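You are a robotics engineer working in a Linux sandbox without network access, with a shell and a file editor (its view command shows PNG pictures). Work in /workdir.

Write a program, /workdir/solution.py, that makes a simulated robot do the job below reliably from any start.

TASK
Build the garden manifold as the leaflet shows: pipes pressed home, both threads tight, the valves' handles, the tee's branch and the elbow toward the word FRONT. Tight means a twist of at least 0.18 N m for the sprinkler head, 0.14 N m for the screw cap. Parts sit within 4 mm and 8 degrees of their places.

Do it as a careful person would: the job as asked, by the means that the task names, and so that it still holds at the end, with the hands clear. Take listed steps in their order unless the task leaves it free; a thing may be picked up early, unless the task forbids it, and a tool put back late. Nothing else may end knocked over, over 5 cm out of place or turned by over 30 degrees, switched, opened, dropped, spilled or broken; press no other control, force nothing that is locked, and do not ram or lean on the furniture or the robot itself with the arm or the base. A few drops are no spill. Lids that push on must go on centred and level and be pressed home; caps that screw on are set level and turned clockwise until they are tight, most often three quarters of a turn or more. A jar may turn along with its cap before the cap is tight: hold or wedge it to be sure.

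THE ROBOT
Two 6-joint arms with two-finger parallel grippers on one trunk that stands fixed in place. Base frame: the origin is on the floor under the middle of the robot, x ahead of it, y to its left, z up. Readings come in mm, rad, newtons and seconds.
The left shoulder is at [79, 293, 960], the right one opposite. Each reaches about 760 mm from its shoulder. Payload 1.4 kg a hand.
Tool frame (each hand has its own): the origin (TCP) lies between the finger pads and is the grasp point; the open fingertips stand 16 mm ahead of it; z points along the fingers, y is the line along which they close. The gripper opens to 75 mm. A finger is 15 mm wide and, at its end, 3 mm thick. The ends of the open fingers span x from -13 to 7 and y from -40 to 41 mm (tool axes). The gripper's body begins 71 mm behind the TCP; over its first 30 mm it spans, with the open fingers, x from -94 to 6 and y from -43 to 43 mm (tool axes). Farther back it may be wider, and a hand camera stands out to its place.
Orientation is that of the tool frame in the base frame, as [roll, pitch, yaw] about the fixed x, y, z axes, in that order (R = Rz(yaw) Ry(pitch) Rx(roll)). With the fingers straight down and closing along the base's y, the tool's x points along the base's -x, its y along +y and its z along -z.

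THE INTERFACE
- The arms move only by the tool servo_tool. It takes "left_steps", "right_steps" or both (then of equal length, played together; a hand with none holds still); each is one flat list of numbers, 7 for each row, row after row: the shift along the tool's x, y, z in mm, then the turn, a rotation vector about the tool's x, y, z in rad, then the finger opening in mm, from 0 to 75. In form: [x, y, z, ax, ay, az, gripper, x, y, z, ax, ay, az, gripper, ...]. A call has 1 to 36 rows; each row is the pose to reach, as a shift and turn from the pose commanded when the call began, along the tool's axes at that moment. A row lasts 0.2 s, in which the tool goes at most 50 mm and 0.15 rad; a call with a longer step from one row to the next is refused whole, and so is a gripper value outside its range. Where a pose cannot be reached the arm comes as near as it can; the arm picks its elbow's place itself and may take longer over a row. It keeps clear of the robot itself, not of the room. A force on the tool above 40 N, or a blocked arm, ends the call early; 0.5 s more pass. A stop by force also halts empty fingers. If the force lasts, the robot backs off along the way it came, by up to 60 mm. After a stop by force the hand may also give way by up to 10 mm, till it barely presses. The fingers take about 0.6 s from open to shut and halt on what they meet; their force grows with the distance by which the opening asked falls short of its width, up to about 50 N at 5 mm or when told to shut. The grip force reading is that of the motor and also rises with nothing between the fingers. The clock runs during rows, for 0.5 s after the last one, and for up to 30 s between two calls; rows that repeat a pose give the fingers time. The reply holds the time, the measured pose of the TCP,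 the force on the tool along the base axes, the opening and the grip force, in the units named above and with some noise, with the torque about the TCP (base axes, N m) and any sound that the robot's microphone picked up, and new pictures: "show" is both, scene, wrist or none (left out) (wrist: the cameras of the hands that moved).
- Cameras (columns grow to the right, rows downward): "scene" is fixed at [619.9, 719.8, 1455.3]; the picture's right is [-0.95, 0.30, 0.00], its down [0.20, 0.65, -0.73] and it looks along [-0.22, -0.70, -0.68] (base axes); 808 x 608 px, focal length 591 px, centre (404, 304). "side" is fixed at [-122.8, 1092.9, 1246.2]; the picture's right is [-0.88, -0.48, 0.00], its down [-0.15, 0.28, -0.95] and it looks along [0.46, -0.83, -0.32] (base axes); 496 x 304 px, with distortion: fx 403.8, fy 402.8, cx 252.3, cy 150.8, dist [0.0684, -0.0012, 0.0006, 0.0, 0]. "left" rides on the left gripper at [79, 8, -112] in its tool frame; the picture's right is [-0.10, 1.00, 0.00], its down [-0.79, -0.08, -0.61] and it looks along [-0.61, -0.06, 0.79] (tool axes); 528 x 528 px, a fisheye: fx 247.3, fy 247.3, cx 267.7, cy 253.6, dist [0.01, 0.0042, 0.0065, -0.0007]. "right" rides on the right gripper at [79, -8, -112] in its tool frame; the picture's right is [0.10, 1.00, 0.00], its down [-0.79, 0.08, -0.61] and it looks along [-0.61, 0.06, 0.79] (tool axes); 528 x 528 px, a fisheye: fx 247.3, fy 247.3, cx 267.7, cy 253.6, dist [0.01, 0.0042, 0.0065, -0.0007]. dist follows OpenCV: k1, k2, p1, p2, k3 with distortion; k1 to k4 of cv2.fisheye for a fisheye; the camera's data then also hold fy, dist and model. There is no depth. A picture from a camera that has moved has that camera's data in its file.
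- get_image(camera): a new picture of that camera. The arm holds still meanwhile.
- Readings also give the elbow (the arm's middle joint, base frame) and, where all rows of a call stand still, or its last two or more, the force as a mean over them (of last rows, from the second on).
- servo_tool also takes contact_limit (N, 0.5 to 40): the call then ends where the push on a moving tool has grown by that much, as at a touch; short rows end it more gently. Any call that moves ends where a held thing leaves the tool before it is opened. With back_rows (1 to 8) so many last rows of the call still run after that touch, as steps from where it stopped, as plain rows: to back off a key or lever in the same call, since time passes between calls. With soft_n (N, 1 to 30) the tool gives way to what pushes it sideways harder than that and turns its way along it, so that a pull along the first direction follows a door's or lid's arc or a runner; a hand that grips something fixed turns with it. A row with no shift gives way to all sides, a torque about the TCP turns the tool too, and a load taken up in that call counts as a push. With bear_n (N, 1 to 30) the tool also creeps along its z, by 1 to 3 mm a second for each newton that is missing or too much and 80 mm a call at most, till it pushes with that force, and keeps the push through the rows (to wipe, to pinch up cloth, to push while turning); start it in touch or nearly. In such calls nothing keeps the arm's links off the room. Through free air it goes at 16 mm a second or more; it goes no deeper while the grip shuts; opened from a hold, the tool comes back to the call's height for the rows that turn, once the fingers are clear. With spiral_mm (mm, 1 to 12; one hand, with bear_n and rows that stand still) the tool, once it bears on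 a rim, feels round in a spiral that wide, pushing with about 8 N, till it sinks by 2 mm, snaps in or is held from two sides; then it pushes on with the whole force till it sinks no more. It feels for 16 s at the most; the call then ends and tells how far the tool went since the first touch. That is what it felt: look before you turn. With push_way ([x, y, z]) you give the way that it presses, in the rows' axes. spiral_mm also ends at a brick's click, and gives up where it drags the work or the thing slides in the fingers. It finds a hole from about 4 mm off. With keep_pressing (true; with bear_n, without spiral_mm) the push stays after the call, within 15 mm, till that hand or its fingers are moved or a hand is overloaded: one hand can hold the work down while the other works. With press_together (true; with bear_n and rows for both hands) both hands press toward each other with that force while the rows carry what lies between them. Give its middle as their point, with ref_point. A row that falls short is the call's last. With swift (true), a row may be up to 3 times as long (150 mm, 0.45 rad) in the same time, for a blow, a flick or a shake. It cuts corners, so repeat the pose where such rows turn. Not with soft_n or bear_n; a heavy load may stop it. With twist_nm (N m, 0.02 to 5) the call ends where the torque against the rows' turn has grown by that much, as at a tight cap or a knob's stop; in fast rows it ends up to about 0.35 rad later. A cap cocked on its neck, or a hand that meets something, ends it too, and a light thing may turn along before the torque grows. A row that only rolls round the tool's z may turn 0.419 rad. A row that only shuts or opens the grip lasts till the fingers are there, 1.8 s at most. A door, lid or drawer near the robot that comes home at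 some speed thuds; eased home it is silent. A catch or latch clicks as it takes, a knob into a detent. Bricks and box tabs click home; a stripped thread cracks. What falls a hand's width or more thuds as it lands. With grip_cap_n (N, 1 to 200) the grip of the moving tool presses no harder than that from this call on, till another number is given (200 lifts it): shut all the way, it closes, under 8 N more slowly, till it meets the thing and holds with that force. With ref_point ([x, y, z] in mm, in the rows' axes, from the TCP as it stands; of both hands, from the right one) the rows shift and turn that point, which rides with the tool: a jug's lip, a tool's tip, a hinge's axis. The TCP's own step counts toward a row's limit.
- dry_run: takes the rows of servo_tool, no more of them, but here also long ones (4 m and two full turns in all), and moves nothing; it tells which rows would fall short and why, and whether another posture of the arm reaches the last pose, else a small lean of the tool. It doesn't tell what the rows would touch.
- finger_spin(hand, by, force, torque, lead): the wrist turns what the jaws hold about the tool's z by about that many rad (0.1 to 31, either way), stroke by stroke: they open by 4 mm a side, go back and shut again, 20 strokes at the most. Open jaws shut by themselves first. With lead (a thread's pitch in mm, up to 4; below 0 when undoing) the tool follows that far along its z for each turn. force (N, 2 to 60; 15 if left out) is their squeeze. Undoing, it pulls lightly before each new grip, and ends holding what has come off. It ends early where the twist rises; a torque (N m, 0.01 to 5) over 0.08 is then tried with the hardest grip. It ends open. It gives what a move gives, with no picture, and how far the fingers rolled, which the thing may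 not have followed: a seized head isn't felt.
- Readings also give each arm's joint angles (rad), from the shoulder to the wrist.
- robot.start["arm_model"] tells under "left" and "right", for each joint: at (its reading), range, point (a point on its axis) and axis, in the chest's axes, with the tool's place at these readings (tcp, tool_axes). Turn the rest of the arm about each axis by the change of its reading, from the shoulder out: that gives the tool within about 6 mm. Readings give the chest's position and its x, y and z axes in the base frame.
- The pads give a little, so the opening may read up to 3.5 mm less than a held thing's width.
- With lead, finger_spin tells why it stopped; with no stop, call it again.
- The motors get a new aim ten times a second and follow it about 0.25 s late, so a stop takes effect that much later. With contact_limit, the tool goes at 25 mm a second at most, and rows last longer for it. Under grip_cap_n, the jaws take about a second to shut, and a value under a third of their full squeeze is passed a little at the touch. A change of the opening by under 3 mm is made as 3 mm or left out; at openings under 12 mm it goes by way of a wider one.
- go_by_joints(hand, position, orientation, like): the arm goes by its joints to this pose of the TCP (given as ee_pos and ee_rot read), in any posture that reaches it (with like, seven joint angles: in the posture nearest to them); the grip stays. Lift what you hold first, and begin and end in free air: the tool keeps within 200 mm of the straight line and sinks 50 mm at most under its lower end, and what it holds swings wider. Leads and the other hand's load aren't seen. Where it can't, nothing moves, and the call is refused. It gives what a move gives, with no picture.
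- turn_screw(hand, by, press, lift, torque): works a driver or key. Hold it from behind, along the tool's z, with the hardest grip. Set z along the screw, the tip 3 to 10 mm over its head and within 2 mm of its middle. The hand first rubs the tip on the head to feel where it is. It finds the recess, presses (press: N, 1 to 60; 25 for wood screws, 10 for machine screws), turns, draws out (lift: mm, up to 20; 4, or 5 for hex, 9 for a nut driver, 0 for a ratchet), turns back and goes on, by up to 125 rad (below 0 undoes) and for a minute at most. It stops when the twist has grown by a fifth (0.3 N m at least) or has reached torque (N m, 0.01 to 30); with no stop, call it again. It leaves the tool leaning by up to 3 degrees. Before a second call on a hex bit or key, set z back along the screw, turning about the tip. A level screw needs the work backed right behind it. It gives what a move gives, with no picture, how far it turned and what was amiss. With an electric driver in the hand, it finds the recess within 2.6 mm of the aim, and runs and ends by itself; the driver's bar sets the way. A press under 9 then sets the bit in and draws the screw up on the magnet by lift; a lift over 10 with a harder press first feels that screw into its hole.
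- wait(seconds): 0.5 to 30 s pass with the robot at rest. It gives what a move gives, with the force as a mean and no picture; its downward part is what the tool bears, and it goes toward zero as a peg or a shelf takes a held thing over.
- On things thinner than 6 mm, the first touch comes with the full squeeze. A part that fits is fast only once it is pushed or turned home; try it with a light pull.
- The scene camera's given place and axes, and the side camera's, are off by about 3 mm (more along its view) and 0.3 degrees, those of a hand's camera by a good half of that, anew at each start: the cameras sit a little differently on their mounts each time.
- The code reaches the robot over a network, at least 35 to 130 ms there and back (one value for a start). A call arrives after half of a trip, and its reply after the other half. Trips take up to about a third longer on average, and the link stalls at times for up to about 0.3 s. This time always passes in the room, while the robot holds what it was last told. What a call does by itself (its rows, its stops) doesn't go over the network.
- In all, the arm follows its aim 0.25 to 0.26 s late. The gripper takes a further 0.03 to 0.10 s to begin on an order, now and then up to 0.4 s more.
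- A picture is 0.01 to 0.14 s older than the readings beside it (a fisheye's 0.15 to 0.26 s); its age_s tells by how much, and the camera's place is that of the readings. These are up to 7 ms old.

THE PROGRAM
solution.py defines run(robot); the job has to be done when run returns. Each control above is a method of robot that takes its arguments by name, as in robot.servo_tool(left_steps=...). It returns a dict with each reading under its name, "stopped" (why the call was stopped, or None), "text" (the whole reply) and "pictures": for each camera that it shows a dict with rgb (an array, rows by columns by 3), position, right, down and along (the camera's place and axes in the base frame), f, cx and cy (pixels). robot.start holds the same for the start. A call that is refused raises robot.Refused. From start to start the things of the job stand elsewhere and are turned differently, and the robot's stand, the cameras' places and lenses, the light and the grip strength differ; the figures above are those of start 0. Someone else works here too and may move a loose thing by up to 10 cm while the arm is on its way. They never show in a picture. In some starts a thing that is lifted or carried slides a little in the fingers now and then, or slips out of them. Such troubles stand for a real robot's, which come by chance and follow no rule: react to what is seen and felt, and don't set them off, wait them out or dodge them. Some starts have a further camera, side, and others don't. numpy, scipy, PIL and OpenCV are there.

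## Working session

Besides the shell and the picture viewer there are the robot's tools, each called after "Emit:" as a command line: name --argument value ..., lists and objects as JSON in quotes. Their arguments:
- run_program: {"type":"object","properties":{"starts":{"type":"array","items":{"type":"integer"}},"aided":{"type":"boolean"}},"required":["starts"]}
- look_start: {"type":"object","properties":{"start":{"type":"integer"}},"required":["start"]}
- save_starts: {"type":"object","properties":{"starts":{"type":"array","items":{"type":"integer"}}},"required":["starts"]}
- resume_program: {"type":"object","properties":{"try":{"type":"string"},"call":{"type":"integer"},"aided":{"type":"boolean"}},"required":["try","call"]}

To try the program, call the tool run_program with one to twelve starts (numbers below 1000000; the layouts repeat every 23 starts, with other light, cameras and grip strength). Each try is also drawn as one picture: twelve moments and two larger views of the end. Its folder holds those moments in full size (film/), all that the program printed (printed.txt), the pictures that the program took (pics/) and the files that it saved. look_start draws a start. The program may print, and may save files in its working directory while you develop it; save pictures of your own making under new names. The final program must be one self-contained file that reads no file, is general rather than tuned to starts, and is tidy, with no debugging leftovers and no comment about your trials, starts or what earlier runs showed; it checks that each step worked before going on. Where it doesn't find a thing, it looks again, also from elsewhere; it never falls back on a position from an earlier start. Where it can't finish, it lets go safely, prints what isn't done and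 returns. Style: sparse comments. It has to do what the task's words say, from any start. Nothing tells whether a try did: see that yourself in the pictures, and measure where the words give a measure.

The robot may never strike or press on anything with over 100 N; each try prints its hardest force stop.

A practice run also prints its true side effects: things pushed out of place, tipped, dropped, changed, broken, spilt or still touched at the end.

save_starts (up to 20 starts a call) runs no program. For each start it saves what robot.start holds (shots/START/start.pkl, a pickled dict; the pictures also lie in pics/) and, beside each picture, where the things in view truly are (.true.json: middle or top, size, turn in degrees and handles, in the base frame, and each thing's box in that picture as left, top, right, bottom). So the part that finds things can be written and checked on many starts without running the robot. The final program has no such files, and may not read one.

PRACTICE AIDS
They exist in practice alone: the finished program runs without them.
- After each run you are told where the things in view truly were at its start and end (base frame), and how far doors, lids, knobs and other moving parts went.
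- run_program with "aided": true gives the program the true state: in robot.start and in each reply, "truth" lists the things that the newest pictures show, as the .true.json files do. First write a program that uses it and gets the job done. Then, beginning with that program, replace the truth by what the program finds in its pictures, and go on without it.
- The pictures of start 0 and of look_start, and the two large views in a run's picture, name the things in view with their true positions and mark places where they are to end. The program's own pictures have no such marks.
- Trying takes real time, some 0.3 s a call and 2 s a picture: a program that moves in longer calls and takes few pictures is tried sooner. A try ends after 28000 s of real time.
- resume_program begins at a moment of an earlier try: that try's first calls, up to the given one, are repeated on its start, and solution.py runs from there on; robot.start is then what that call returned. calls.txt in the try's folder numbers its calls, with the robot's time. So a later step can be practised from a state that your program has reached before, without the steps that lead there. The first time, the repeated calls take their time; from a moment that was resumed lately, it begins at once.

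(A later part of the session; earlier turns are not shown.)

```bash
cd /workdir && ls && wc -l src/* && cat go.sh mk.sh lg.sh
```

```text
D.json
D1.json
armfit.py
calib.pkl
calib.py
calib1.pkl
cam.py
col1.py
col2.py
colours.npy
colours.pkl
dev.py
dv.py
dv2.py
e.py
e1.py
e2.py
e3.py
ed.py
exp_common.py
fric.npy
go.sh
harness.py
kin.py
leaf.py
lg.sh
mk.sh
models_dev.py
o1.txt
o2.txt
pics
pv.py
q.py
reg.pkl
reg.py
runs
sheet.py
shots
solution.py
src
start0
t1.py
t10.py
t11.py
t12.py
t13.py
t14.py
t15.py
t16.py
t17.py
t18.py
t19.py
t2.py
t20.py
t21.py
t22.py
t23.py
t24.py
t25.py
t26.py
t27.py
t28.py
t29.py
t3.py
t30.py
t31.py
t32.py
t33.py
t34.py
t35.py
t36.py
t37.py
t38.py
t39.py
t4.py
t40.py
t41.py
t42.py
t43.py
t44.py
t45.py
t46.py
t47.py
t48.py
t5.py
t6.py
t7.py
t8.py
t9.py
tr.py
trace.py
v
x1.py
x10.py
x2.py
x3.py
x4.py
x5.py
x6.py
x7.py
x8.py
x9.py
x_common.py
x_fric.py
x_fric2.py
x_survey.py
zoom.py
    87 src/a_geometry.py
   147 src/b_shapes.py
    90 src/bb_parts.py
    65 src/c_camera.py
    80 src/cc_colour.py
    76 src/d_outline.py
    54 src/e_kinematics.py
    72 src/f_match.py
   133 src/g_world.py
   232 src/h_arm.py
    62 src/i_clear.py
   107 src/j_grips.py
   277 src/k_find.py
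    65 src/l_paths.py
   247 src/m_cell.py
   172 src/n_routes.py
    54 src/o_joints.py
   180 src/p_hands.py
   287 src/q_fit.py
   167 src/r_job.py
  2654 total
#!/bin/bash
# go.sh [run call] [extra.py..]: traced solution.py, resumed if run and call are given
if [[ "$1" =~ ^[0-9] ]]; then echo "RESUME=('/workdir/runs/$1',$2)" > v/resume.py; shift 2; else echo "RESUME=()" > v/resume.py; fi
./mk.sh harness.py v/resume.py "$@" trace.py
#!/bin/bash
# mk.sh experiment.py : solution.py = src + experiment
cat src/*.py > solution.py; for f in "$@"; do echo >> solution.py; echo >> solution.py; cat $f >> solution.py; done
python -c "import ast;ast.parse(open('solution.py').read())"
#!/bin/bash
# lg.sh run from to [filter]: the log between two calls
awk -v a=$2 -v b=$3 '{ if (match($0,/^    [0-9]+[lr] /)) n=$1+0; if (n>=a && n<=b) print }' runs/$1/out.txt | grep -v "^      sure" | sed 's/^ *//' | grep -E "${4:-.}" | grep -vE "${5:-zzzz}" | cut -c1-175
```

```bash
cd /workdir && cat src/h_arm.py src/i_clear.py
```

```text
# ---------------------------------------------------------------- an arm

FLEX = 1 / 450
GIVE = 1 / np.array([80.0, 80, 80, 11, 11, 11]) + FLEX
BACKLASH = np.array([0.155, 0.03, 0.015, 0.005, 0.058, 0.03]) * DEG
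DRIFT = spread(0.35, 0.09)
OPEN, EXCESS_WEIGHT = 75.0, 1.2
# the forearm, the wrist and the camera, each in the frame of its link
LIMBS = {2: Shape(lathe([(0, FOREARM, 45, 45, ROBOT)], axis=unit((-60, 0, 245)))),
         3: Shape(lathe([(-100, 40, 42, 42, ROBOT)]) + lathe([(0, 102, 36, 36, ROBOT)], (0, 0, -70), (1, 0, 0))),
         6: Shape(box((-8, 105), (-26, 26), (-142, -90), ROBOT))}


def read_pose(reply, hand):
    return pose(reply[hand + '_ee_pos'], Rotation.from_euler('xyz', reply[hand + '_ee_rot']).as_matrix())


class Arm:
    """Takes and gives true poses; its errors are part of the world's state."""

    def __init__(self, robot, world, hand):
        self.robot, self.world, self.hand = robot, world, hand
        self.q = solve_joints(hand, read_pose(robot.start, hand))[0]
        self.command, self.lash = self.q.copy(), np.zeros(6)
        self.gap, self.opening = robot.start[hand + '_finger_gap'], OPEN
        self.mount = inverse(read_pose(robot.start, hand)) @ View(robot.start['pictures'][hand]).T
        self.palette = self.view = self.stopped = self.leant = self.width = None
        self.force = self.torque = np.zeros(3)
        self.unsure, self.sounds, self.support = np.ones(6), '', {}
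        # the joints' zero errors are taken to cancel at the tool where it points down
        down = solve_joints(hand, pose([380, 250 * SIDES[hand], 880]) @ FINGERS_DOWN)[0]
        tie = np.vstack([np.eye(6), -jacobian(hand, down)[:3]])
        zero = np.array([0.4, 0.7, 0.4, 3, 2.5, 3]) * DEG
        slots = world.extend(tie @ [0, 0.5 * DEG, 0, 0, 0, 0], tie * zero ** 2 @ tie.T + np.diag([0] * 6 + [16] * 3))
        self.zero, self.base = slots[:6], slots[6:]
        self.sag = world.extend(np.array([0, 1.5, 1, 1.7, 2.4, 0]) * DEG, np.diag(np.array([0, 1, 1, 0.5, 0.5, 0]) * DEG) ** 2)
        self.drift = world.extend(np.zeros(6), DRIFT)
        self.seat = world.extend(np.zeros(6), spread((1.3, 1.3, 2.3), 0.18))
        self.T = self.true_pose(self.q, self.lash)
        world.arms[hand] = self

    def levers(self, q):
        """The hand's lever about each joint, in metres."""
        frames = links(self.hand, q)
        mass = (frames[6] @ [-44, 0, -90, 1])[..., :3]
        return np.stack([dot(frame[..., :3, k], np.cross(mass - frame[..., :3, 3], -UP))
                         for frame, k in zip(frames, JOINT_AXES)], -1) / 1000

    def errors(self, q, lash):
        return self.world.x[self.zero] + self.world.x[self.sag] * self.levers(q) - BACKLASH * lash

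    def true_pose(self, q, lash):
        x = self.world.x
        return nudged(shifted(links(self.hand, q + self.errors(q, lash))[6], x[self.base]), x[self.drift])

    def joints(self, T):
        """Readings at which the tool truly is at T, and the margin to the arm's limits."""
        x = self.world.x
        undone = pose(T[..., :3, 3] - x[self.base] - x[self.drift[:3]],
                      Rotation.from_rotvec(-x[self.drift[3:]]).as_matrix() @ T[..., :3, :3])
        q, margin = solve_joints(self.hand, undone)
        q = q - self.errors(q - x[self.zero], 0)
        inside = np.minimum(np.minimum(q - JOINT_LOW, JOINT_HIGH - q).min(-1), q[..., 2] - FOREARM_BEND - 0.2)
        return q, np.minimum(margin + 0.03, inside)

    def camera(self, T=None):
        step = self.world.x[self.seat]
        return (self.T if T is None else T) @ self.mount @ nudged(np.eye(4), step)

    def sensitivity(self, camera=False):
        S, A = np.zeros((6, len(self.world.x))), about(self.T[:3, 3])
        J = A @ jacobian(self.hand, self.q + self.world.x[self.zero])
        S[:, self.zero], S[:, self.sag], S[:3, self.base], S[:, self.drift] = J, J * self.levers(self.q), np.eye(3), A
        if camera:
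            T = self.camera()
            S[:, self.seat] = about(T[:3, 3]) @ both_axes(T)
        return S

    def hand_body(self, own):
        return Body('hand', gripper(round(self.gap), own), self.T, self)

    def bulk(self, q, gap):
        """The arm as an obstacle to the other one."""
        frames = links(self.hand, q)[:6] + [self.true_pose(q, 0)]
        return [Body('arm', shape, frames[k]) for k, shape in [*LIMBS.items(), (6, gripper(round(gap)))]]

    def note(self, reply, passed=()):
        """Takes in the readings after a call that led through the joint angles passed."""
        q, world = solve_joints(self.hand, read_pose(reply, self.hand))[0], self.world
        path = np.diff(np.vstack([self.q, *passed, q]), axis=0)
        for step in path:
            self.lash = np.clip(self.lash + step / (0.1 * DEG), -1, 1)
        kept = np.exp(-(np.abs(path).sum(0) @ [500, 500, 400, 200, 150, 100]) / 80)
        world.x[self.drift] *= kept
        world.P[self.drift] *= kept
        world.P[:, self.drift] *= kept
        world.P[np.ix_(self.drift, self.drift)] += (1 - kept ** 2) * DRIFT
        self.q, self.gap = q, reply[self.hand + '_finger_gap']
        self.force = np.array(reply[self.hand + '_wrist_force'])
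        self.torque = np.array(reply[self.hand + '_wrist_torque'])
        world.refresh()

    def take_in(self, picture):
        view = View(picture)
        view.T = self.camera()
        view.palette = self.palette = self.palette or Palette(table_white(view))
        return view

    def friction(self, q):
        """How far each joint trails its command while it moves."""
        band = np.array([0.24, 0.06, 0.40, 0.32, 0.31, 0.31])
        band[1] += 1.6 * abs(self.levers(q)[1])
        return band * DEG

    def lead(self, q, force):
        """How far the command has to lead each joint for the tool to push with this force."""
        return GIVE * (jacobian(self.hand, q)[:3].T @ force) / 1000

    def flex(self, force):
        """How far the readings sink under a downward push while the tool stays."""
        return force * FLEX * norm(jacobian(self.hand, self.q)[2]) ** 2 / 1000

    def send(self, commands, passed=(), opening=None, look=False, **options):
        """Plays rows of commanded joint angles; returns whether the arm got through them."""
        opening = self.opening if opening is None else opening
        letting_go, self.opening = self.opening == 0 < opening, opening
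        rows, stride = [self.command], 2.9 if options.get('swift') else 1.0
        for command in commands:
            step = offset(*links(self.hand, np.array([command, rows[-1]]))[6])
            rows += list(np.linspace(rows[-1], command, int(max(norm(step[:3]) / 44, norm(step[3:]) / 0.13) / stride) + 2)[1:])
        chunks = np.array_split(rows[1:] + rows[-1:] * (2 if look else 0), len(rows) // 34 + 1)
        for chunk in chunks:
            steps = inverse(links(self.hand, self.command)[6]) @ links(self.hand, chunk)[6]
            rows = np.c_[steps[:, :3, 3], Rotation.from_matrix(steps[:, :3, :3]).as_rotvec(), [opening] * len(steps)]
            reply = self.robot.servo_tool(**{self.hand + '_steps': np.round(rows, 5).ravel().tolist()}, **options,
                                          **({'show': 'wrist'} if look and chunk is chunks[-1] else {}))
            self.command, self.stopped, self.leant = chunk[-1], reply['stopped'], 'leant on' in reply['text']
            self.sounds += ' ' + str(reply.get('heard', ''))
            short = any(float(mm) > 2 for mm in re.findall(r'short by ([\d.]+) mm', reply['text']))
            if self.stopped or short:
                break
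        self.note(reply, () if self.stopped else passed)
        if self.stopped or short or letting_go:
            self.command, self.unsure = self.q + EXCESS_WEIGHT * GIVE * self.levers(self.q), np.ones(6)
        if short and not self.stopped:
            raise NoWay('the %s arm has fallen short' % self.hand)
        if look and self.stopped:
            self.look()
        elif look:
            self.view = self.take_in(reply['pictures'][self.hand])
            self.support = self.world.observe(self, self.view)
        return not self.stopped

    def strained(self):
        return norm(self.force) > 11 or norm(self.torque) > 0.45 or self.leant

    def slipped(self):
        return self.gap < max(self.width - 6, self.width / 2)

    def look(self):
        stopped = self.stopped
        self.hold(rows=1, look=True)
        self.stopped = stopped

    def rows(self, path, pace, force=np.zeros(3)):
        """Commands along a path of joint angles, ahead of it by the joints' friction and by a push."""
        rows, start = [], self.q
        way = np.clip((self.command - self.q - self.lead(self.q, force)) / self.friction(self.q), -1, 1)
        for end in path:
            step = offset(*links(self.hand, np.array([end, start]))[6])
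            count = int(max(norm(step[:3]) / pace, max(norm(step[3:]), np.abs(end - start).max()) / 0.1)) + 1
            ahead = np.sign(end - start)
            way = ahead + (way - ahead) * np.exp(-np.abs(end - start) / (0.1 * DEG))
            rows += list(np.linspace(start, end, count + 1)[1:] + self.friction(end) * way + self.lead(end, force))
            start = end
        return np.array(rows), way

    def follow(self, path, pace=30.0, **options):
        """Moves through free air along a path of joint angles."""
        before, (rows, way) = self.q, self.rows(path, pace)
        if not self.send(np.vstack([rows, rows[-1]]), path[:-1], **options):
            return False
        # the true command is not reported, so it is inferred from where the joints come to rest
        if norm(self.force) < 5:
            band = self.friction(self.q)
            moved = (np.abs(way) > 0.9) & ((self.q - before) * way > 0.15 * DEG)
            error = self.q + band * np.where(moved, way, np.clip((self.command - self.q) / band, -1.2, 1.2)) - self.command
            self.command = self.command + error * np.maximum(self.unsure, 0.3)
            self.unsure = np.where(moved, self.unsure / (1 + self.unsure), self.unsure)
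        return True

    def line(self, *poses):
        """Joint angles along straight lines through the poses."""
        points, start = [], self.T
        for T in poses:
            step = offset(T, start)
            count = int(max(norm(step[:3]) / 12, norm(step[3:]) / 0.09)) + 1
            points += [nudged(start, step * k / count) for k in range(1, count + 1)]
            start = T
        q, margins = self.joints(np.array(points))
        if margins.min() < min(-0.12, margins[0] - 0.02):
            raise NoWay('out of reach of the %s arm' % self.hand)
        return q

    def go(self, *poses, **options):
        return self.follow(self.line(*poses), **options)

    def touch(self, *poses, force=0.0, pull=0.0, pace=3.0):
        """Moves slowly where the hand may meet something, pressing down with the force and pulling aside."""
        path = self.line(*poses)
        rows = self.rows(path, pace, pull - force * UP)[0]
        return self.send(np.vstack([rows, rows[-1]]), path[:-1])

    def relax(self):
        """Takes back any push, so that the hand does not spring when it lets go."""
        self.touch(self.T)
        for _ in range(3):
            if norm(self.force) > 6:
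                self.command, self.unsure = self.q + self.lead(self.q, -0.6 * self.force), np.ones(6)
                self.touch(self.T)

    def pulse(self, q, force, stay=3):
        """Presses down for a moment from the joint angles q."""
        top, rest = (q + self.lead(q, -push * UP) for push in (force, 2))
        count = max(4, int(norm(offset(*links(self.hand, np.array([top, q]))[6])[:3]) / 32) + 1)
        return self.send(np.vstack([np.linspace(self.command, top, count + 1)[1:], [top] * stay,
                                    np.linspace(top, rest, count + 1)[1:]]))

    def hold(self, opening=None, rows=2, **options):
        return self.send(np.array([self.command] * rows), opening=opening, **options)


# ---------------------------------------------------------------- keeping clear of things

FAR = 25.0
FINGER_SKIN = np.vstack([skin[(skin[:, 2] > low) & (skin[:, 2] <= high)] for spacing, low, high in ((6, -15, 20), (9, -62, -15))
                         for skin in [Shape(sum((block(piece, ROBOT) for piece in FINGER), [])).skin(spacing)]])
PALM = [(x, y, -84, 17) for x in (-80, -56, -32, -8) for y in (-36, -12, 12, 36)]
WRIST = [(-44, 0, z, 36) for z in (-115, -145, -175)]
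FOREARM_BALLS = [(-60 * s, 0, 245 * s, 45) for s in (0.5, 0.75, 1)]
MOTOR = [(25, 0, -45, 35), (58, 0, -70, 37), (84, 0, -70, 37)]
CAMERA = [(79, 0, -116, 26), (50, 0, -120, 22), (20, 0, -120, 22)]


def balls(points, radius=0.0):
    return np.c_[points, np.full(len(points), radius)]


def finger_balls(gap):
    finger = FINGER_SKIN + [0, gap / 2, 0]
    return balls(np.vstack([finger, finger * [1, -1, 1]]))


def hand_balls(gap):
    return np.vstack([finger_balls(gap), PALM, WRIST, CAMERA])


def carried(T, local):
    """Balls (x, y, z, radius) given in a frame, at each pose of that frame."""
    points = apply(T, local[:, :3])
    return np.concatenate([points, np.broadcast_to(local[:, 3:], points.shape[:-1] + (1,))], -1)


def forearm_balls(hand, q):
    return np.concatenate([carried(links(hand, q)[k], np.array(local)) for k, local in ((2, FOREARM_BALLS), (3, MOTOR))], -2)


def clearance(sets, bodies, floor=TABLE_Z):
    """For each set of balls, the least distance to the bodies and the table, up to FAR."""
    points, radii = sets[..., :3].reshape(-1, 3), sets[..., 3].ravel()
    gaps = np.minimum(points[:, 2] - radii - floor, FAR)
    low, high = points.min(0, initial=np.inf), points.max(0, initial=-np.inf)
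    for body in bodies:
        centre, half = body.centre, np.abs(body.T[:3, :3]) @ body.shape.half + FAR
        if (centre + half + 45 > low).all() and (centre - half - 45 < high).all():
            near = np.flatnonzero(points[:, 2] - radii < centre[2] + half[2])
            near = near[(np.abs(points[near] - centre) < half + radii[near, None]).all(1)]
            distance = body.shape.distances(apply(inverse(body.T), points[near])).min(1) - radii[near]
            gaps[near] = np.minimum(gaps[near], distance)
    return gaps.reshape(sets.shape[:-1]).min(-1, initial=FAR)


def surroundings(left, right):
    """Room kept for what stands behind and beside the two boards, and for the robot's trunk."""
    x, left, right = (left[0] + right[0]) / 2, left[1], right[1]
    behind = block([(x + dx, y, TABLE_Z + z) for dx, z in ((140, 0), (230, 260), (400, 260), (400, 0))
                    for y in (right + 130, left - 110)], UNKNOWN)
    beside = block([(x + dx, right - dy, TABLE_Z + z) for dy, z in ((192, 0), (230, 75), (400, 75), (400, 0))
                    for dx in (-60, 200)], UNKNOWN)
    zones = [behind, beside, box((x + 100, x + 400), (left + 125, left + 400), (TABLE_Z, TABLE_Z + 350), UNKNOWN),
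             box((-100, 125), (-400, 400), (0, 1020), UNKNOWN), box((-100, 80), (-70, 70), (0, 1500), UNKNOWN)]
    return [Body('surroundings', Shape(zone), np.eye(4)) for zone in zones]
```

```bash
cd /workdir && cat src/j_grips.py src/l_paths.py src/m_cell.py
```

```text
# ---------------------------------------------------------------- ways to hold and to rest each part

ROUND, PLAY = 24, 16.0
EVERY_SPIN = tuple(range(0, 360, 15))


def zone(height, width, cost=0.0, spins=(0,), depths=(0, 7)):
    return pose([0, 0, height]), width, cost, spins, [(0, 0, depth) for depth in depths]


def pipe_zones(*heights):
    return [zone(height, 2 * PIPE, 0.004 * height, depths=(0, 7.5)) for height in heights]


VALVE_ZONES = [zone(69, 2 * FITTING, 0.1, EVERY_SPIN, (3,)), zone(42, 37, 0.2, (90, 270), (5,))]
# each part's number of turns that look alike, and where the pads may take it
HOLDS = {
    'long pipe': (ROUND, pipe_zones(50, 68, 85, 100)),
    'short pipe': (ROUND, pipe_zones(44, 54, 66)),
    'stub pipe': (ROUND, pipe_zones(42, 50)),
    'blue valve': (1, VALVE_ZONES),
    'red valve': (1, VALVE_ZONES),
    'tee': (1, [zone(42, 2 * FITTING, 0, (90, 270), (0,)), zone(66, 2 * FITTING, 0.15, EVERY_SPIN, (3,))]),
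    'elbow': (1, [zone(24, 2 * FITTING, 0, (90, 270)), zone(13, 2 * FITTING, 0.3, (0, 180), (4, 7))]),
    'adaptor': (6, [zone(28, 31, 0, (90,)), zone(11, 2 * FITTING, 0.5, (0, 15, 30, 45), (7,)),
                    zone(41, 19.4, 0.8, (0, 15, 30, 45), (10,))]),
    'hose tail': (ROUND, [zone(16, 2 * FITTING)]),
    'sprinkler head': (ROUND, [zone(10, 31.8, depths=(6, 9)), zone(14, 31.8, 0.3, depths=(6, 9))]),
    'screw cap': (ROUND, [zone(10, 31.2, depths=(6, 9))]),
    'stop end': (ROUND, [zone(15, 2 * FITTING, depths=(2, 7))]),
    'washer': (ROUND, []),
}


REVERSIBLE = ('long pipe', 'short pipe', 'stub pipe', 'washer')
# how a part may come to lie (lean, and turn about its axis): steady ways, in which it may be set down, and others
STANDING, LYING, UPSIDE_DOWN = (0, 0), (90, 0), (180, 0)
VALVE_RESTS = [STANDING, (93, 15), (93, 165)], [UPSIDE_DOWN, (90, -90)]
RESTS = {
    'long pipe': ([STANDING, LYING], []),
    'short pipe': ([STANDING, LYING], []),
    'stub pipe': ([STANDING, LYING], []),
    'blue valve': VALVE_RESTS,
    'red valve': VALVE_RESTS,
    'tee': ([STANDING, LYING, (90, 180)], [UPSIDE_DOWN]),
    'elbow': ([LYING, (90, 180)], [STANDING, (15, 90)]),
    'adaptor': ([STANDING, (85, 0)], [(112, 0), UPSIDE_DOWN]),
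    'hose tail': ([STANDING, LYING], [(104, 0), UPSIDE_DOWN]),
    'sprinkler head': ([STANDING, (101, 0)], [(25, 0), (163, 0)]),
    'screw cap': ([STANDING, LYING], [(28, 0), (152, 0), UPSIDE_DOWN]),
    'stop end': ([STANDING, LYING], [(25, 0), UPSIDE_DOWN]),
    'washer': ([STANDING], []),
}


def resting(name, ways):
    """The part's poses on a level top at height 0, with its middle over the origin."""
    shape, poses = SHAPES[name], []
    for lean, spin in ways:
        T = turn(1, lean * DEG) @ turn(2, spin * DEG)
        poses.append(shifted(T, -np.r_[apply(T, shape.centre)[:2], apply(T, shape.points)[:, 2].min()]))
    return np.array(poses)


def wall_grips():
    """One finger goes into the washer's hole, down to its underside; taken across, the washer would squash."""
    tilts = np.arange(0, 61, 7.5) * DEG
    tips = pose(np.outer(np.interp(tilts, (0, 0.5, 0.8), (0.4, 4.5, 6.4)), (1, 0, 0)) + 15 * UP)
    grips = np.vstack([leaning(spin, tilts) @ inverse(tips) for spin in (0, np.pi)])
    return shifted(grips, [0, 12.3, 0] - apply(grips, FINGER[0][:4])[..., 2:].min(1) * UP)


class Kind:
    """All grips that suit a part, as tool poses in its frame."""

    def __init__(self, name):
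        self.shape, (order, zones) = SHAPES[name], HOLDS[name]
        self.round, self.alike = order == ROUND, turn(2, np.arange(order) * 2 * np.pi / order)
        if name in REVERSIBLE:
            self.alike = np.vstack([self.alike, self.alike @ pose(2 * self.shape.centre[2] * UP) @ turn(1, np.pi)])
        self.skin = balls(self.shape.skin(7))
        itself, tilts = [Body(name, self.shape, np.eye(4))], np.arange(-135, 136, 7.5) * DEG
        grips = list(wall_grips()) if name == 'washer' else []
        widths, costs = [6.0] * len(grips), [0.0] * len(grips)
        for frame, width, cost, spins, touches in zones:
            for spin, touch in product(spins, touches):
                G = frame @ leaning(spin * DEG, tilts) @ inverse(pose(touch))
                shut = clearance(carried(G, hand_balls(width + 3)), itself, -np.inf)
                wide = clearance(carried(G @ pose([0, 0, -12]), hand_balls(width + PLAY)), itself, -np.inf)
                palm = clearance(carried(G, np.array(PALM + CAMERA)), itself, -np.inf)
                good = (shut > 1) & (wide > 2) & (palm > 5)
                grips += list(G[good])
                widths += [width] * good.sum()
                costs += [cost + 0.02 * touch[2]] * good.sum()
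        self.grips, self.widths, self.costs = np.array(grips), np.array(widths), np.array(costs)

    def squared(self, T):
        """T with a round part turned about its axis so that its y axis lies level."""
        across = np.cross(UP, T[:3, 2])
        if not self.round or norm(across) < 0.15:
            return T
        return pose(T[:3, 3], np.column_stack([np.cross(unit(across), T[:3, 2]), unit(across), T[:3, 2]]))


kind_of = lru_cache(None)(Kind)


# ---------------------------------------------------------------- ways through the room

LEVERS = np.array([500, 500, 420, 240, 170, 90])


def bearing(arm, point):
    x, y, _ = point - shoulder(arm.hand)
    return np.arctan2(y, x)


def room(arm, q, local, obstacles):
    """Clearance of the forearm and of the balls on the tool at these joint angles."""
    return np.minimum(clearance(carried(arm.true_pose(q, 0), local), obstacles),
                      clearance(forearm_balls(arm.hand, q), obstacles))


def path_to(arm, goal, local, obstacles, edge):
    """A short clear path of joint angles to the goal, which keeps beyond x = edge where it can."""
    nodes = [arm.q, goal]
    for T in arm.true_pose(np.array(nodes), 0):
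        heading = bearing(arm, T[:3, 3])
        outward = turn(2, heading)[:3, 0]
        stops = [shifted(T @ pose([0, 0, -back]), rise * UP) for back in (0, 45) for rise in (5, 50, 100, 160, 230)]
        stops += [pose(shoulder(arm.hand) + 400 * outward + rise * UP) @ leaning(heading, 0.6) for rise in (0, 70, 140)]
        for stop in stops:
            q, margin = arm.joints(shifted(stop, -np.arange(0, 200, 20)[:, None] * outward))
            nodes += list(q[margin > 0.04][:1])
    for wanted in (16, 7, 3):
        path = shortest_path(arm, np.array(nodes), local, obstacles, edge, wanted)
        if path is not None:
            return path
        strays = np.repeat(nodes[:2], 60, 0) + np.random.default_rng(wanted).normal(size=(120, 6)) * 6 * wanted ** 0.7 / LEVERS
        strays = strays[(arm.joints(arm.true_pose(strays, 0))[1] > 0.04)]
        nodes += list(strays[np.argsort(-room(arm, strays, local, obstacles), kind='stable')[:24]])
    raise NoWay('no clear way for the %s arm' % arm.hand)


def shortest_path(arm, nodes, local, obstacles, edge, wanted):
    """From the first node to the second; near its ends the path may be as tight as they are."""
    ends, spare = arm.true_pose(nodes[:2], 0)[:, :3, 3], room(arm, nodes[:2], local, obstacles)
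    lengths = norm((nodes[:, None] - nodes) * LEVERS)
    costs, tried = lengths + 30, set()
    blocked = room(arm, nodes, local, obstacles) < min(wanted, spare.min() - 1.5)
    costs[blocked] = costs[:, blocked] = np.inf
    while len(tried) < 800:
        total, before = dijkstra(costs, indices=1, return_predecessors=True)
        if np.isinf(total[0]):
            return None
        route = [0]
        while route[-1] != 1:
            route.append(before[route[-1]])
        untried = [(i, j) for i, j in zip(route, route[1:]) if (i, j) not in tried]
        if not untried:
            return nodes[route[1:]]
        for i, j in untried:
            q = np.linspace(nodes[i], nodes[j], int(lengths[i, j] / 14) + 3)[1:]
            places = arm.true_pose(q, 0)[:, :3, 3]
            beyond = np.maximum(norm(places[:, None] - ends) - 75, 0)
            gaps = room(arm, q, local, obstacles)
            risk = 2 * np.mean(places[:, 0] < edge) + 2 * np.mean(np.exp(-np.maximum(gaps, -10) / 5))
            clear = (gaps >= np.minimum((spare - 1.5 + 0.2 * beyond).min(1), wanted)).all()
            costs[i, j] = costs[j, i] = costs[i, j] * (1 + risk) if clear else np.inf
            tried |= {(i, j), (j, i)}


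# ---------------------------------------------------------------- the work place: moving about and looking

FITTINGS = ['screw cap', 'adaptor', 'blue valve', 'red valve', 'tee', 'washer', 'sprinkler head', 'hose tail', 'elbow',
            'stop end']
PIPES = ['long pipe'] * 2 + ['short pipe'] * 2 + ['stub pipe'] * 3
GAZE = np.array([-0.17, 0, 0.985])
AT_REST = spread((2, 2, 0.4), (2, 2, 3))


def around(point, half):
    return np.array([point[:2] - half, point[:2] + half])


def gazing(arm, point, swing, tilt, distance):
    """Tool poses at which the hand's camera sees the point just over the fingertips."""
    T = leaning(bearing(arm, point) + swing, tilt)
    return shifted(T, point - distance[:, None] * (T[:, :3, :3] @ GAZE) - (T @ arm.mount)[:, :3, 3])


class Cell:
    """Both arms and all that is known of the things before them."""

    def __init__(self, robot):
        self.world = World()
        self.arms = [Arm(robot, self.world, hand) for hand in SIDES]
        self.parts = [Body(name, SHAPES[name], np.eye(4)) for name in FITTINGS + PIPES]
        self.slabs = {name: Body(name, SHAPES[name], np.eye(4)) for name in SLABS}
        self.header, self.zones, self.spots, self.parked = self.slabs['header'], [], [], set()
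        self.table, self.last_seen = np.array([[230.0, -650], [680, 650]]), {}
        self.watcher, self.just_found, self.ghosts, self.decoys = None, [], [], []
        self.trying, self.failed = [], []

    def other(self, arm):
        return self.arms[arm is self.arms[0]]

    def held(self, arm):
        return next((part for part in self.parts if part.holder is arm), None)

    def loose(self):
        return [part for part in self.parts if part in self.world.bodies and not part.holder]

    def obstacles(self, *but):
        """Things at rest, those that have got out of sight on the manifold, and the room kept free."""
        bodies = self.world.bodies + [part for part in self.ghosts if part not in self.world.bodies]
        return [body for body in bodies if body not in but and not isinstance(body.holder, Arm)] + self.zones

    def in_way_of(self, arm):
        other = self.other(arm)
        return self.obstacles() + other.bulk(other.q, other.gap) + [part for part in self.parts if part.holder is other]

    def load(self, arm, opening=None):
        """Balls that cover the hand and what it holds."""
        part = self.held(arm)
        if part:
            return np.vstack([hand_balls(arm.gap), carried(inverse(arm.T) @ part.T, kind_of(part.name).skin)])
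        return np.vstack([hand_balls(arm.gap), hand_balls(opening or arm.gap)])

    def travel(self, arm, T, opening=None, look=False, alone=True):
        """Takes the tool to T by a clear way; the other arm first makes room if this one is to be alone."""
        if alone:
            self.park(self.other(arm))
        goal, margin = arm.joints(T)
        if margin < 0:
            raise NoWay('out of reach of the %s arm' % arm.hand)
        path = path_to(arm, goal, self.load(arm, opening), self.in_way_of(arm), self.table[0, 0] + 25 if self.held(arm) else 0)
        self.parked.discard(arm)
        if arm is self.watcher:
            self.watcher = None
        if not arm.follow(path, opening=opening, look=look) or arm.strained():
            raise Trouble('the %s arm was stopped on its way' % arm.hand)

    def park(self, arm):
        if arm not in self.parked:
            self.travel(arm, pose([270, 450 * SIDES[arm.hand], 1030]) @ leaning(0, 10 * DEG), alone=False)
            self.parked.add(arm)

    def lookout(self, arm, point, swing, tilt, distance):
        """A pose from which the hand's camera has the point in plain view, if there is one."""
        far, tilts = (a.ravel() for a in np.meshgrid(distance + np.arange(0, 150, 20), tilt + np.arange(0, 0.8, 0.08),
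                                                     indexing='ij'))
        T = gazing(arm, point, swing, tilts, far)
        q, margin = arm.joints(T)
        obstacles = self.in_way_of(arm)
        for k in np.flatnonzero(margin > 0.1):
            if room(arm, q[k:k + 1], self.load(arm, OPEN), obstacles) > 16:
                return T[k]

    def stand_by(self, arm, part, *below):
        """Brings the other hand's camera to see the part, and the things below it, from the side."""
        other, point = self.other(arm), part.centre - 10 * UP
        if other is self.watcher or self.held(other):
            return
        swings, tilts, distances = (a.ravel() for a in np.meshgrid(np.arange(-1, 1.1, 0.2), np.arange(0.3, 1.5, 0.2),
                                                                   np.arange(170, 400, 35.0)))
        T = gazing(other, point, swings, tilts, distances)
        q, margin = other.joints(T)
        eyes = other.camera(T)[:, :3, 3]
        worth = (margin > 0.1) * norm(np.cross(unit(point - eyes), unit(point - arm.view.eye))) ** 2 / distances
        if part.name == 'washer':
            worth *= 0.1 + np.abs(unit(point - eyes)[:, 2])
        lowered = arm.joints(shifted(arm.T, -45 * UP) @ pose([0, 0, -15]))[0]
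        working, load = arm.bulk(arm.q, 50) + arm.bulk(lowered, 50) + [part], self.load(other, OPEN)
        wide = load + [0, 0, 0, 10 + 3 * len(self.failed)]
        screens = self.obstacles(part, *below) + arm.bulk(arm.q, arm.gap)
        skin = apply(part.T, kind_of(part.name).skin[::5, :3])
        targets, best = [skin, skin * [1, 1, 0] + (skin[:, 2].min() - 30) * UP], (0, None)
        for k in np.argsort(-worth):
            if worth[k] <= best[0]:
                break
            if room(other, q[k:k + 1], load, self.obstacles()) > 16 and room(other, q[k:k + 1], wide, working) > 20:
                shown = [np.mean(cast(screens, eyes[k], unit(points - eyes[k]))[0] > norm(points - eyes[k])) for points in targets]
                best = max(best, (worth[k] * shown[0] * (0.3 + 0.7 * shown[1]), k), key=lambda option: option[0])
        if best[0]:
            with suppress(NoWay):
                self.travel(other, T[best[1]], OPEN, alone=False)
                self.watcher = other

    def second_look(self, arm):
        """Adds the other hand's picture, if it stands by, to the one that this hand has just taken."""
        if self.watcher is not self.other(arm):
            return [arm.view]
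        self.watcher.look()
        arm.view.T = arm.camera()
        return [arm.view, self.watcher.view]

    def try_view(self, arm, T, alone=True):
        with suppress(NoWay):
            self.travel(arm, T, None if self.held(arm) else OPEN, look=True, alone=alone)
            return True

    def look_at(self, shots):
        """Pictures of places, each given as point, swing, tilt and distance."""
        taken = []
        for point, *how in shots:
            for arm in sorted(self.arms, key=lambda arm: norm(point - shoulder(arm.hand))):
                T = self.lookout(arm, point, *how)
                if T is not None and self.try_view(arm, T, point[1] * SIDES[arm.hand] < 150):
                    base = min((b for b in self.slabs.values() if b in self.world.bodies), key=lambda b: norm(b.centre - point))
                    taken.append((arm.view, base, inverse(base.T)))
                    break
        return [view.moved(base.T @ then) for view, base, then in taken]

    def sight(self, arm, body, seen):
        """Takes in a board or the header as found in the arm's last picture."""
        if body not in self.world.bodies:
            flat = pose([*seen.T[:2, 3], TABLE_Z]) @ turn(2, np.arctan2(seen.T[1, 0], seen.T[0, 0]))
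            self.world.put(body, flat, spread((60, 60, 0.3), (0.15, 0.15, 20)))
        self.world.measure(body, seen.T, arm.sensitivity(camera=True), spread(3, 0.8))
        self.world.observe(arm, arm.view)

    def find_boards(self):
        names = ['pipe board', 'fittings board']
        for x, y, z in ((370, 330, 1000), (350, 400, 1030), (400, 280, 1020), (320, 350, 980)):
            seen = []
            for arm in self.arms:
                side = SIDES[arm.hand]
                self.travel(arm, pose([x, y * side, z]) @ leaning(0, 10 * DEG), OPEN, look=True, alone=False)
                seen.append([find_slab(name, arm.view, around(np.array([470, 370 * side]), 170), 10, 3.5) for name in names])
            pair = max([seen[0][0], seen[1][1]], [seen[0][1], seen[1][0]], key=lambda pair: sum(b.sureness for b in pair))
            if min(board.sureness for board in pair) > 0.5:
                break
        else:
            raise Trouble('the two boards were not found')
        for arm, board in zip(self.arms, pair):
            self.sight(arm, self.slabs[board.name], board)
        left, right = (self.slabs[board.name].T[:3, 3] for board in pair)
        self.table = np.array([[(left[0] + right[0]) / 2 - 168, right[1] - 185], [(left[0] + right[0]) / 2 + 160, left[1] + 190]])
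        self.zones = surroundings(left, right)

    def find_header(self):
        """Finds the header with each hand in turn, and free spots on the table before it."""
        area = np.array([[self.table[0, 0] + 80, -150], [self.table[1, 0] - 40, 170]])
        if self.header.slots is not None:
            area = around(self.header.T[:3, 3], 110)
        for arm in self.arms:
            self.park(arm)
        manifold = [part for part in self.parts if part.storey()]
        self.zones.append(Body('room', Shape(box(area[:, 0], area[:, 1] + [-170, 170], (TABLE_Z, self.summit()), UNKNOWN)), np.eye(4)))
        self.world.bodies = [body for body in self.world.bodies if body not in manifold + [self.header]]
        try:
            for arm in self.arms:
                any(self.spy_header(arm, area, swing) for swing in (0.5, 0.2, 0.8))
        finally:
            self.zones.pop()
            self.world.bodies += manifold
            self.world.refresh()
        if self.header not in self.world.bodies:
            raise Trouble('the header was not found')

    def spy_header(self, arm, area, swing):
        T = self.lookout(arm, np.r_[area.mean(0), TABLE_Z], swing * SIDES[arm.hand], 0.3, 340)
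        if T is None or not self.try_view(arm, T):
            return False
        seen = find_slab('header', arm.view, area, 5, 1.5)
        if seen.sureness < 0.35 or (self.header in self.world.bodies and seen.T[:3, 0] @ self.header.T[:3, 0] < 0):
            return False
        self.sight(arm, self.header, seen)
        self.spots = self.spots or self.free_spots(arm.view)
        return True

    def summit(self):
        return max([TABLE_Z + 95] + [apply(p.T, p.shape.points)[:, 2].max() for p in self.parts if isinstance(p.holder, Body)])

    def free_spots(self, view):
        ring = np.array([(x, y, 0) for x in range(-30, 31, 10) for y in range(-30, 31, 10)])
        spots = [np.array([x, y, TABLE_Z]) for x in self.table[0, 0] + np.array([45, 85, 130]) for y in range(-140, 211, 70)]
        return [spot for spot in spots if view.inside(view.project(spot + ring)).all()
                and np.mean(view.palette.suits(sample(view.rgb, view.project(spot + ring)), TABLE) > 0.03) > 0.8]

    def search(self, parts, area):
        """Looks for these parts within the area, and closer at those it is not sure of; returns the ones not found."""
        parts, area, inspected = list(parts), np.clip(area, *self.table), []
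        for part in parts:
            self.world.forget(part)
        top = TABLE_Z + BOARD_TOP + 2 * max(part.shape.half.max() for part in parts)
        self.zones.append(Body('room', Shape(box(*area.T, (TABLE_Z, top), UNKNOWN)), np.eye(4)))
        try:
            xs, ys = (np.linspace(low, high, 2 * max(2, round((high - low) / 140)) + 1)[1::2] for low, high in area.T)
            views = self.look_at([(np.array([x, y, TABLE_Z + 20]), 0.3 * (-1) ** (i + j), 0.1 + 0.2 * (x > xs[0]), 200)
                                  for j, y in enumerate(ys) for i, x in enumerate(xs[::(-1) ** j])])
            for _ in range(5):
                doubtful = []
                for body in find([part.name for part in parts], views, self.world.bodies + self.decoys, area):
                    plain = body.T[2, 2] > 0.99 and body.T[2, 3] > TABLE_Z + 5 and body.sureness > 0.25
                    if plain or (body.sureness > 0.1 and any(norm(body.centre - point) < 30 for point in inspected)):
                        part = next(part for part in parts if part.name == body.name)
                        self.world.put(part, settled(body, self.world.bodies), about_middle(body, AT_REST))
                        self.ghosts = [ghost for ghost in self.ghosts if ghost is not part]
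                        parts.remove(part)
                    elif all(norm(body.centre - point) >= 30 for point in inspected):
                        doubtful.append(body.centre)
                if not doubtful:
                    break
                inspected += doubtful
                views += self.look_at([(point, swing, 0.45, 160) for point in doubtful for swing in (-0.8, 0.8)])
        finally:
            self.zones.pop()
        return parts

    def search_boards(self):
        for name, names in (('pipe board', PIPES), ('fittings board', FITTINGS)):
            board = self.slabs[name]
            half = np.abs(board.T[:2, :2]) @ board.shape.half[:2] + (45, 85)
            lost = self.search([part for part in self.parts if part.name in names], around(board.T[:3, 3], half))
            self.last_seen.update(dict.fromkeys(lost, board.centre))
```

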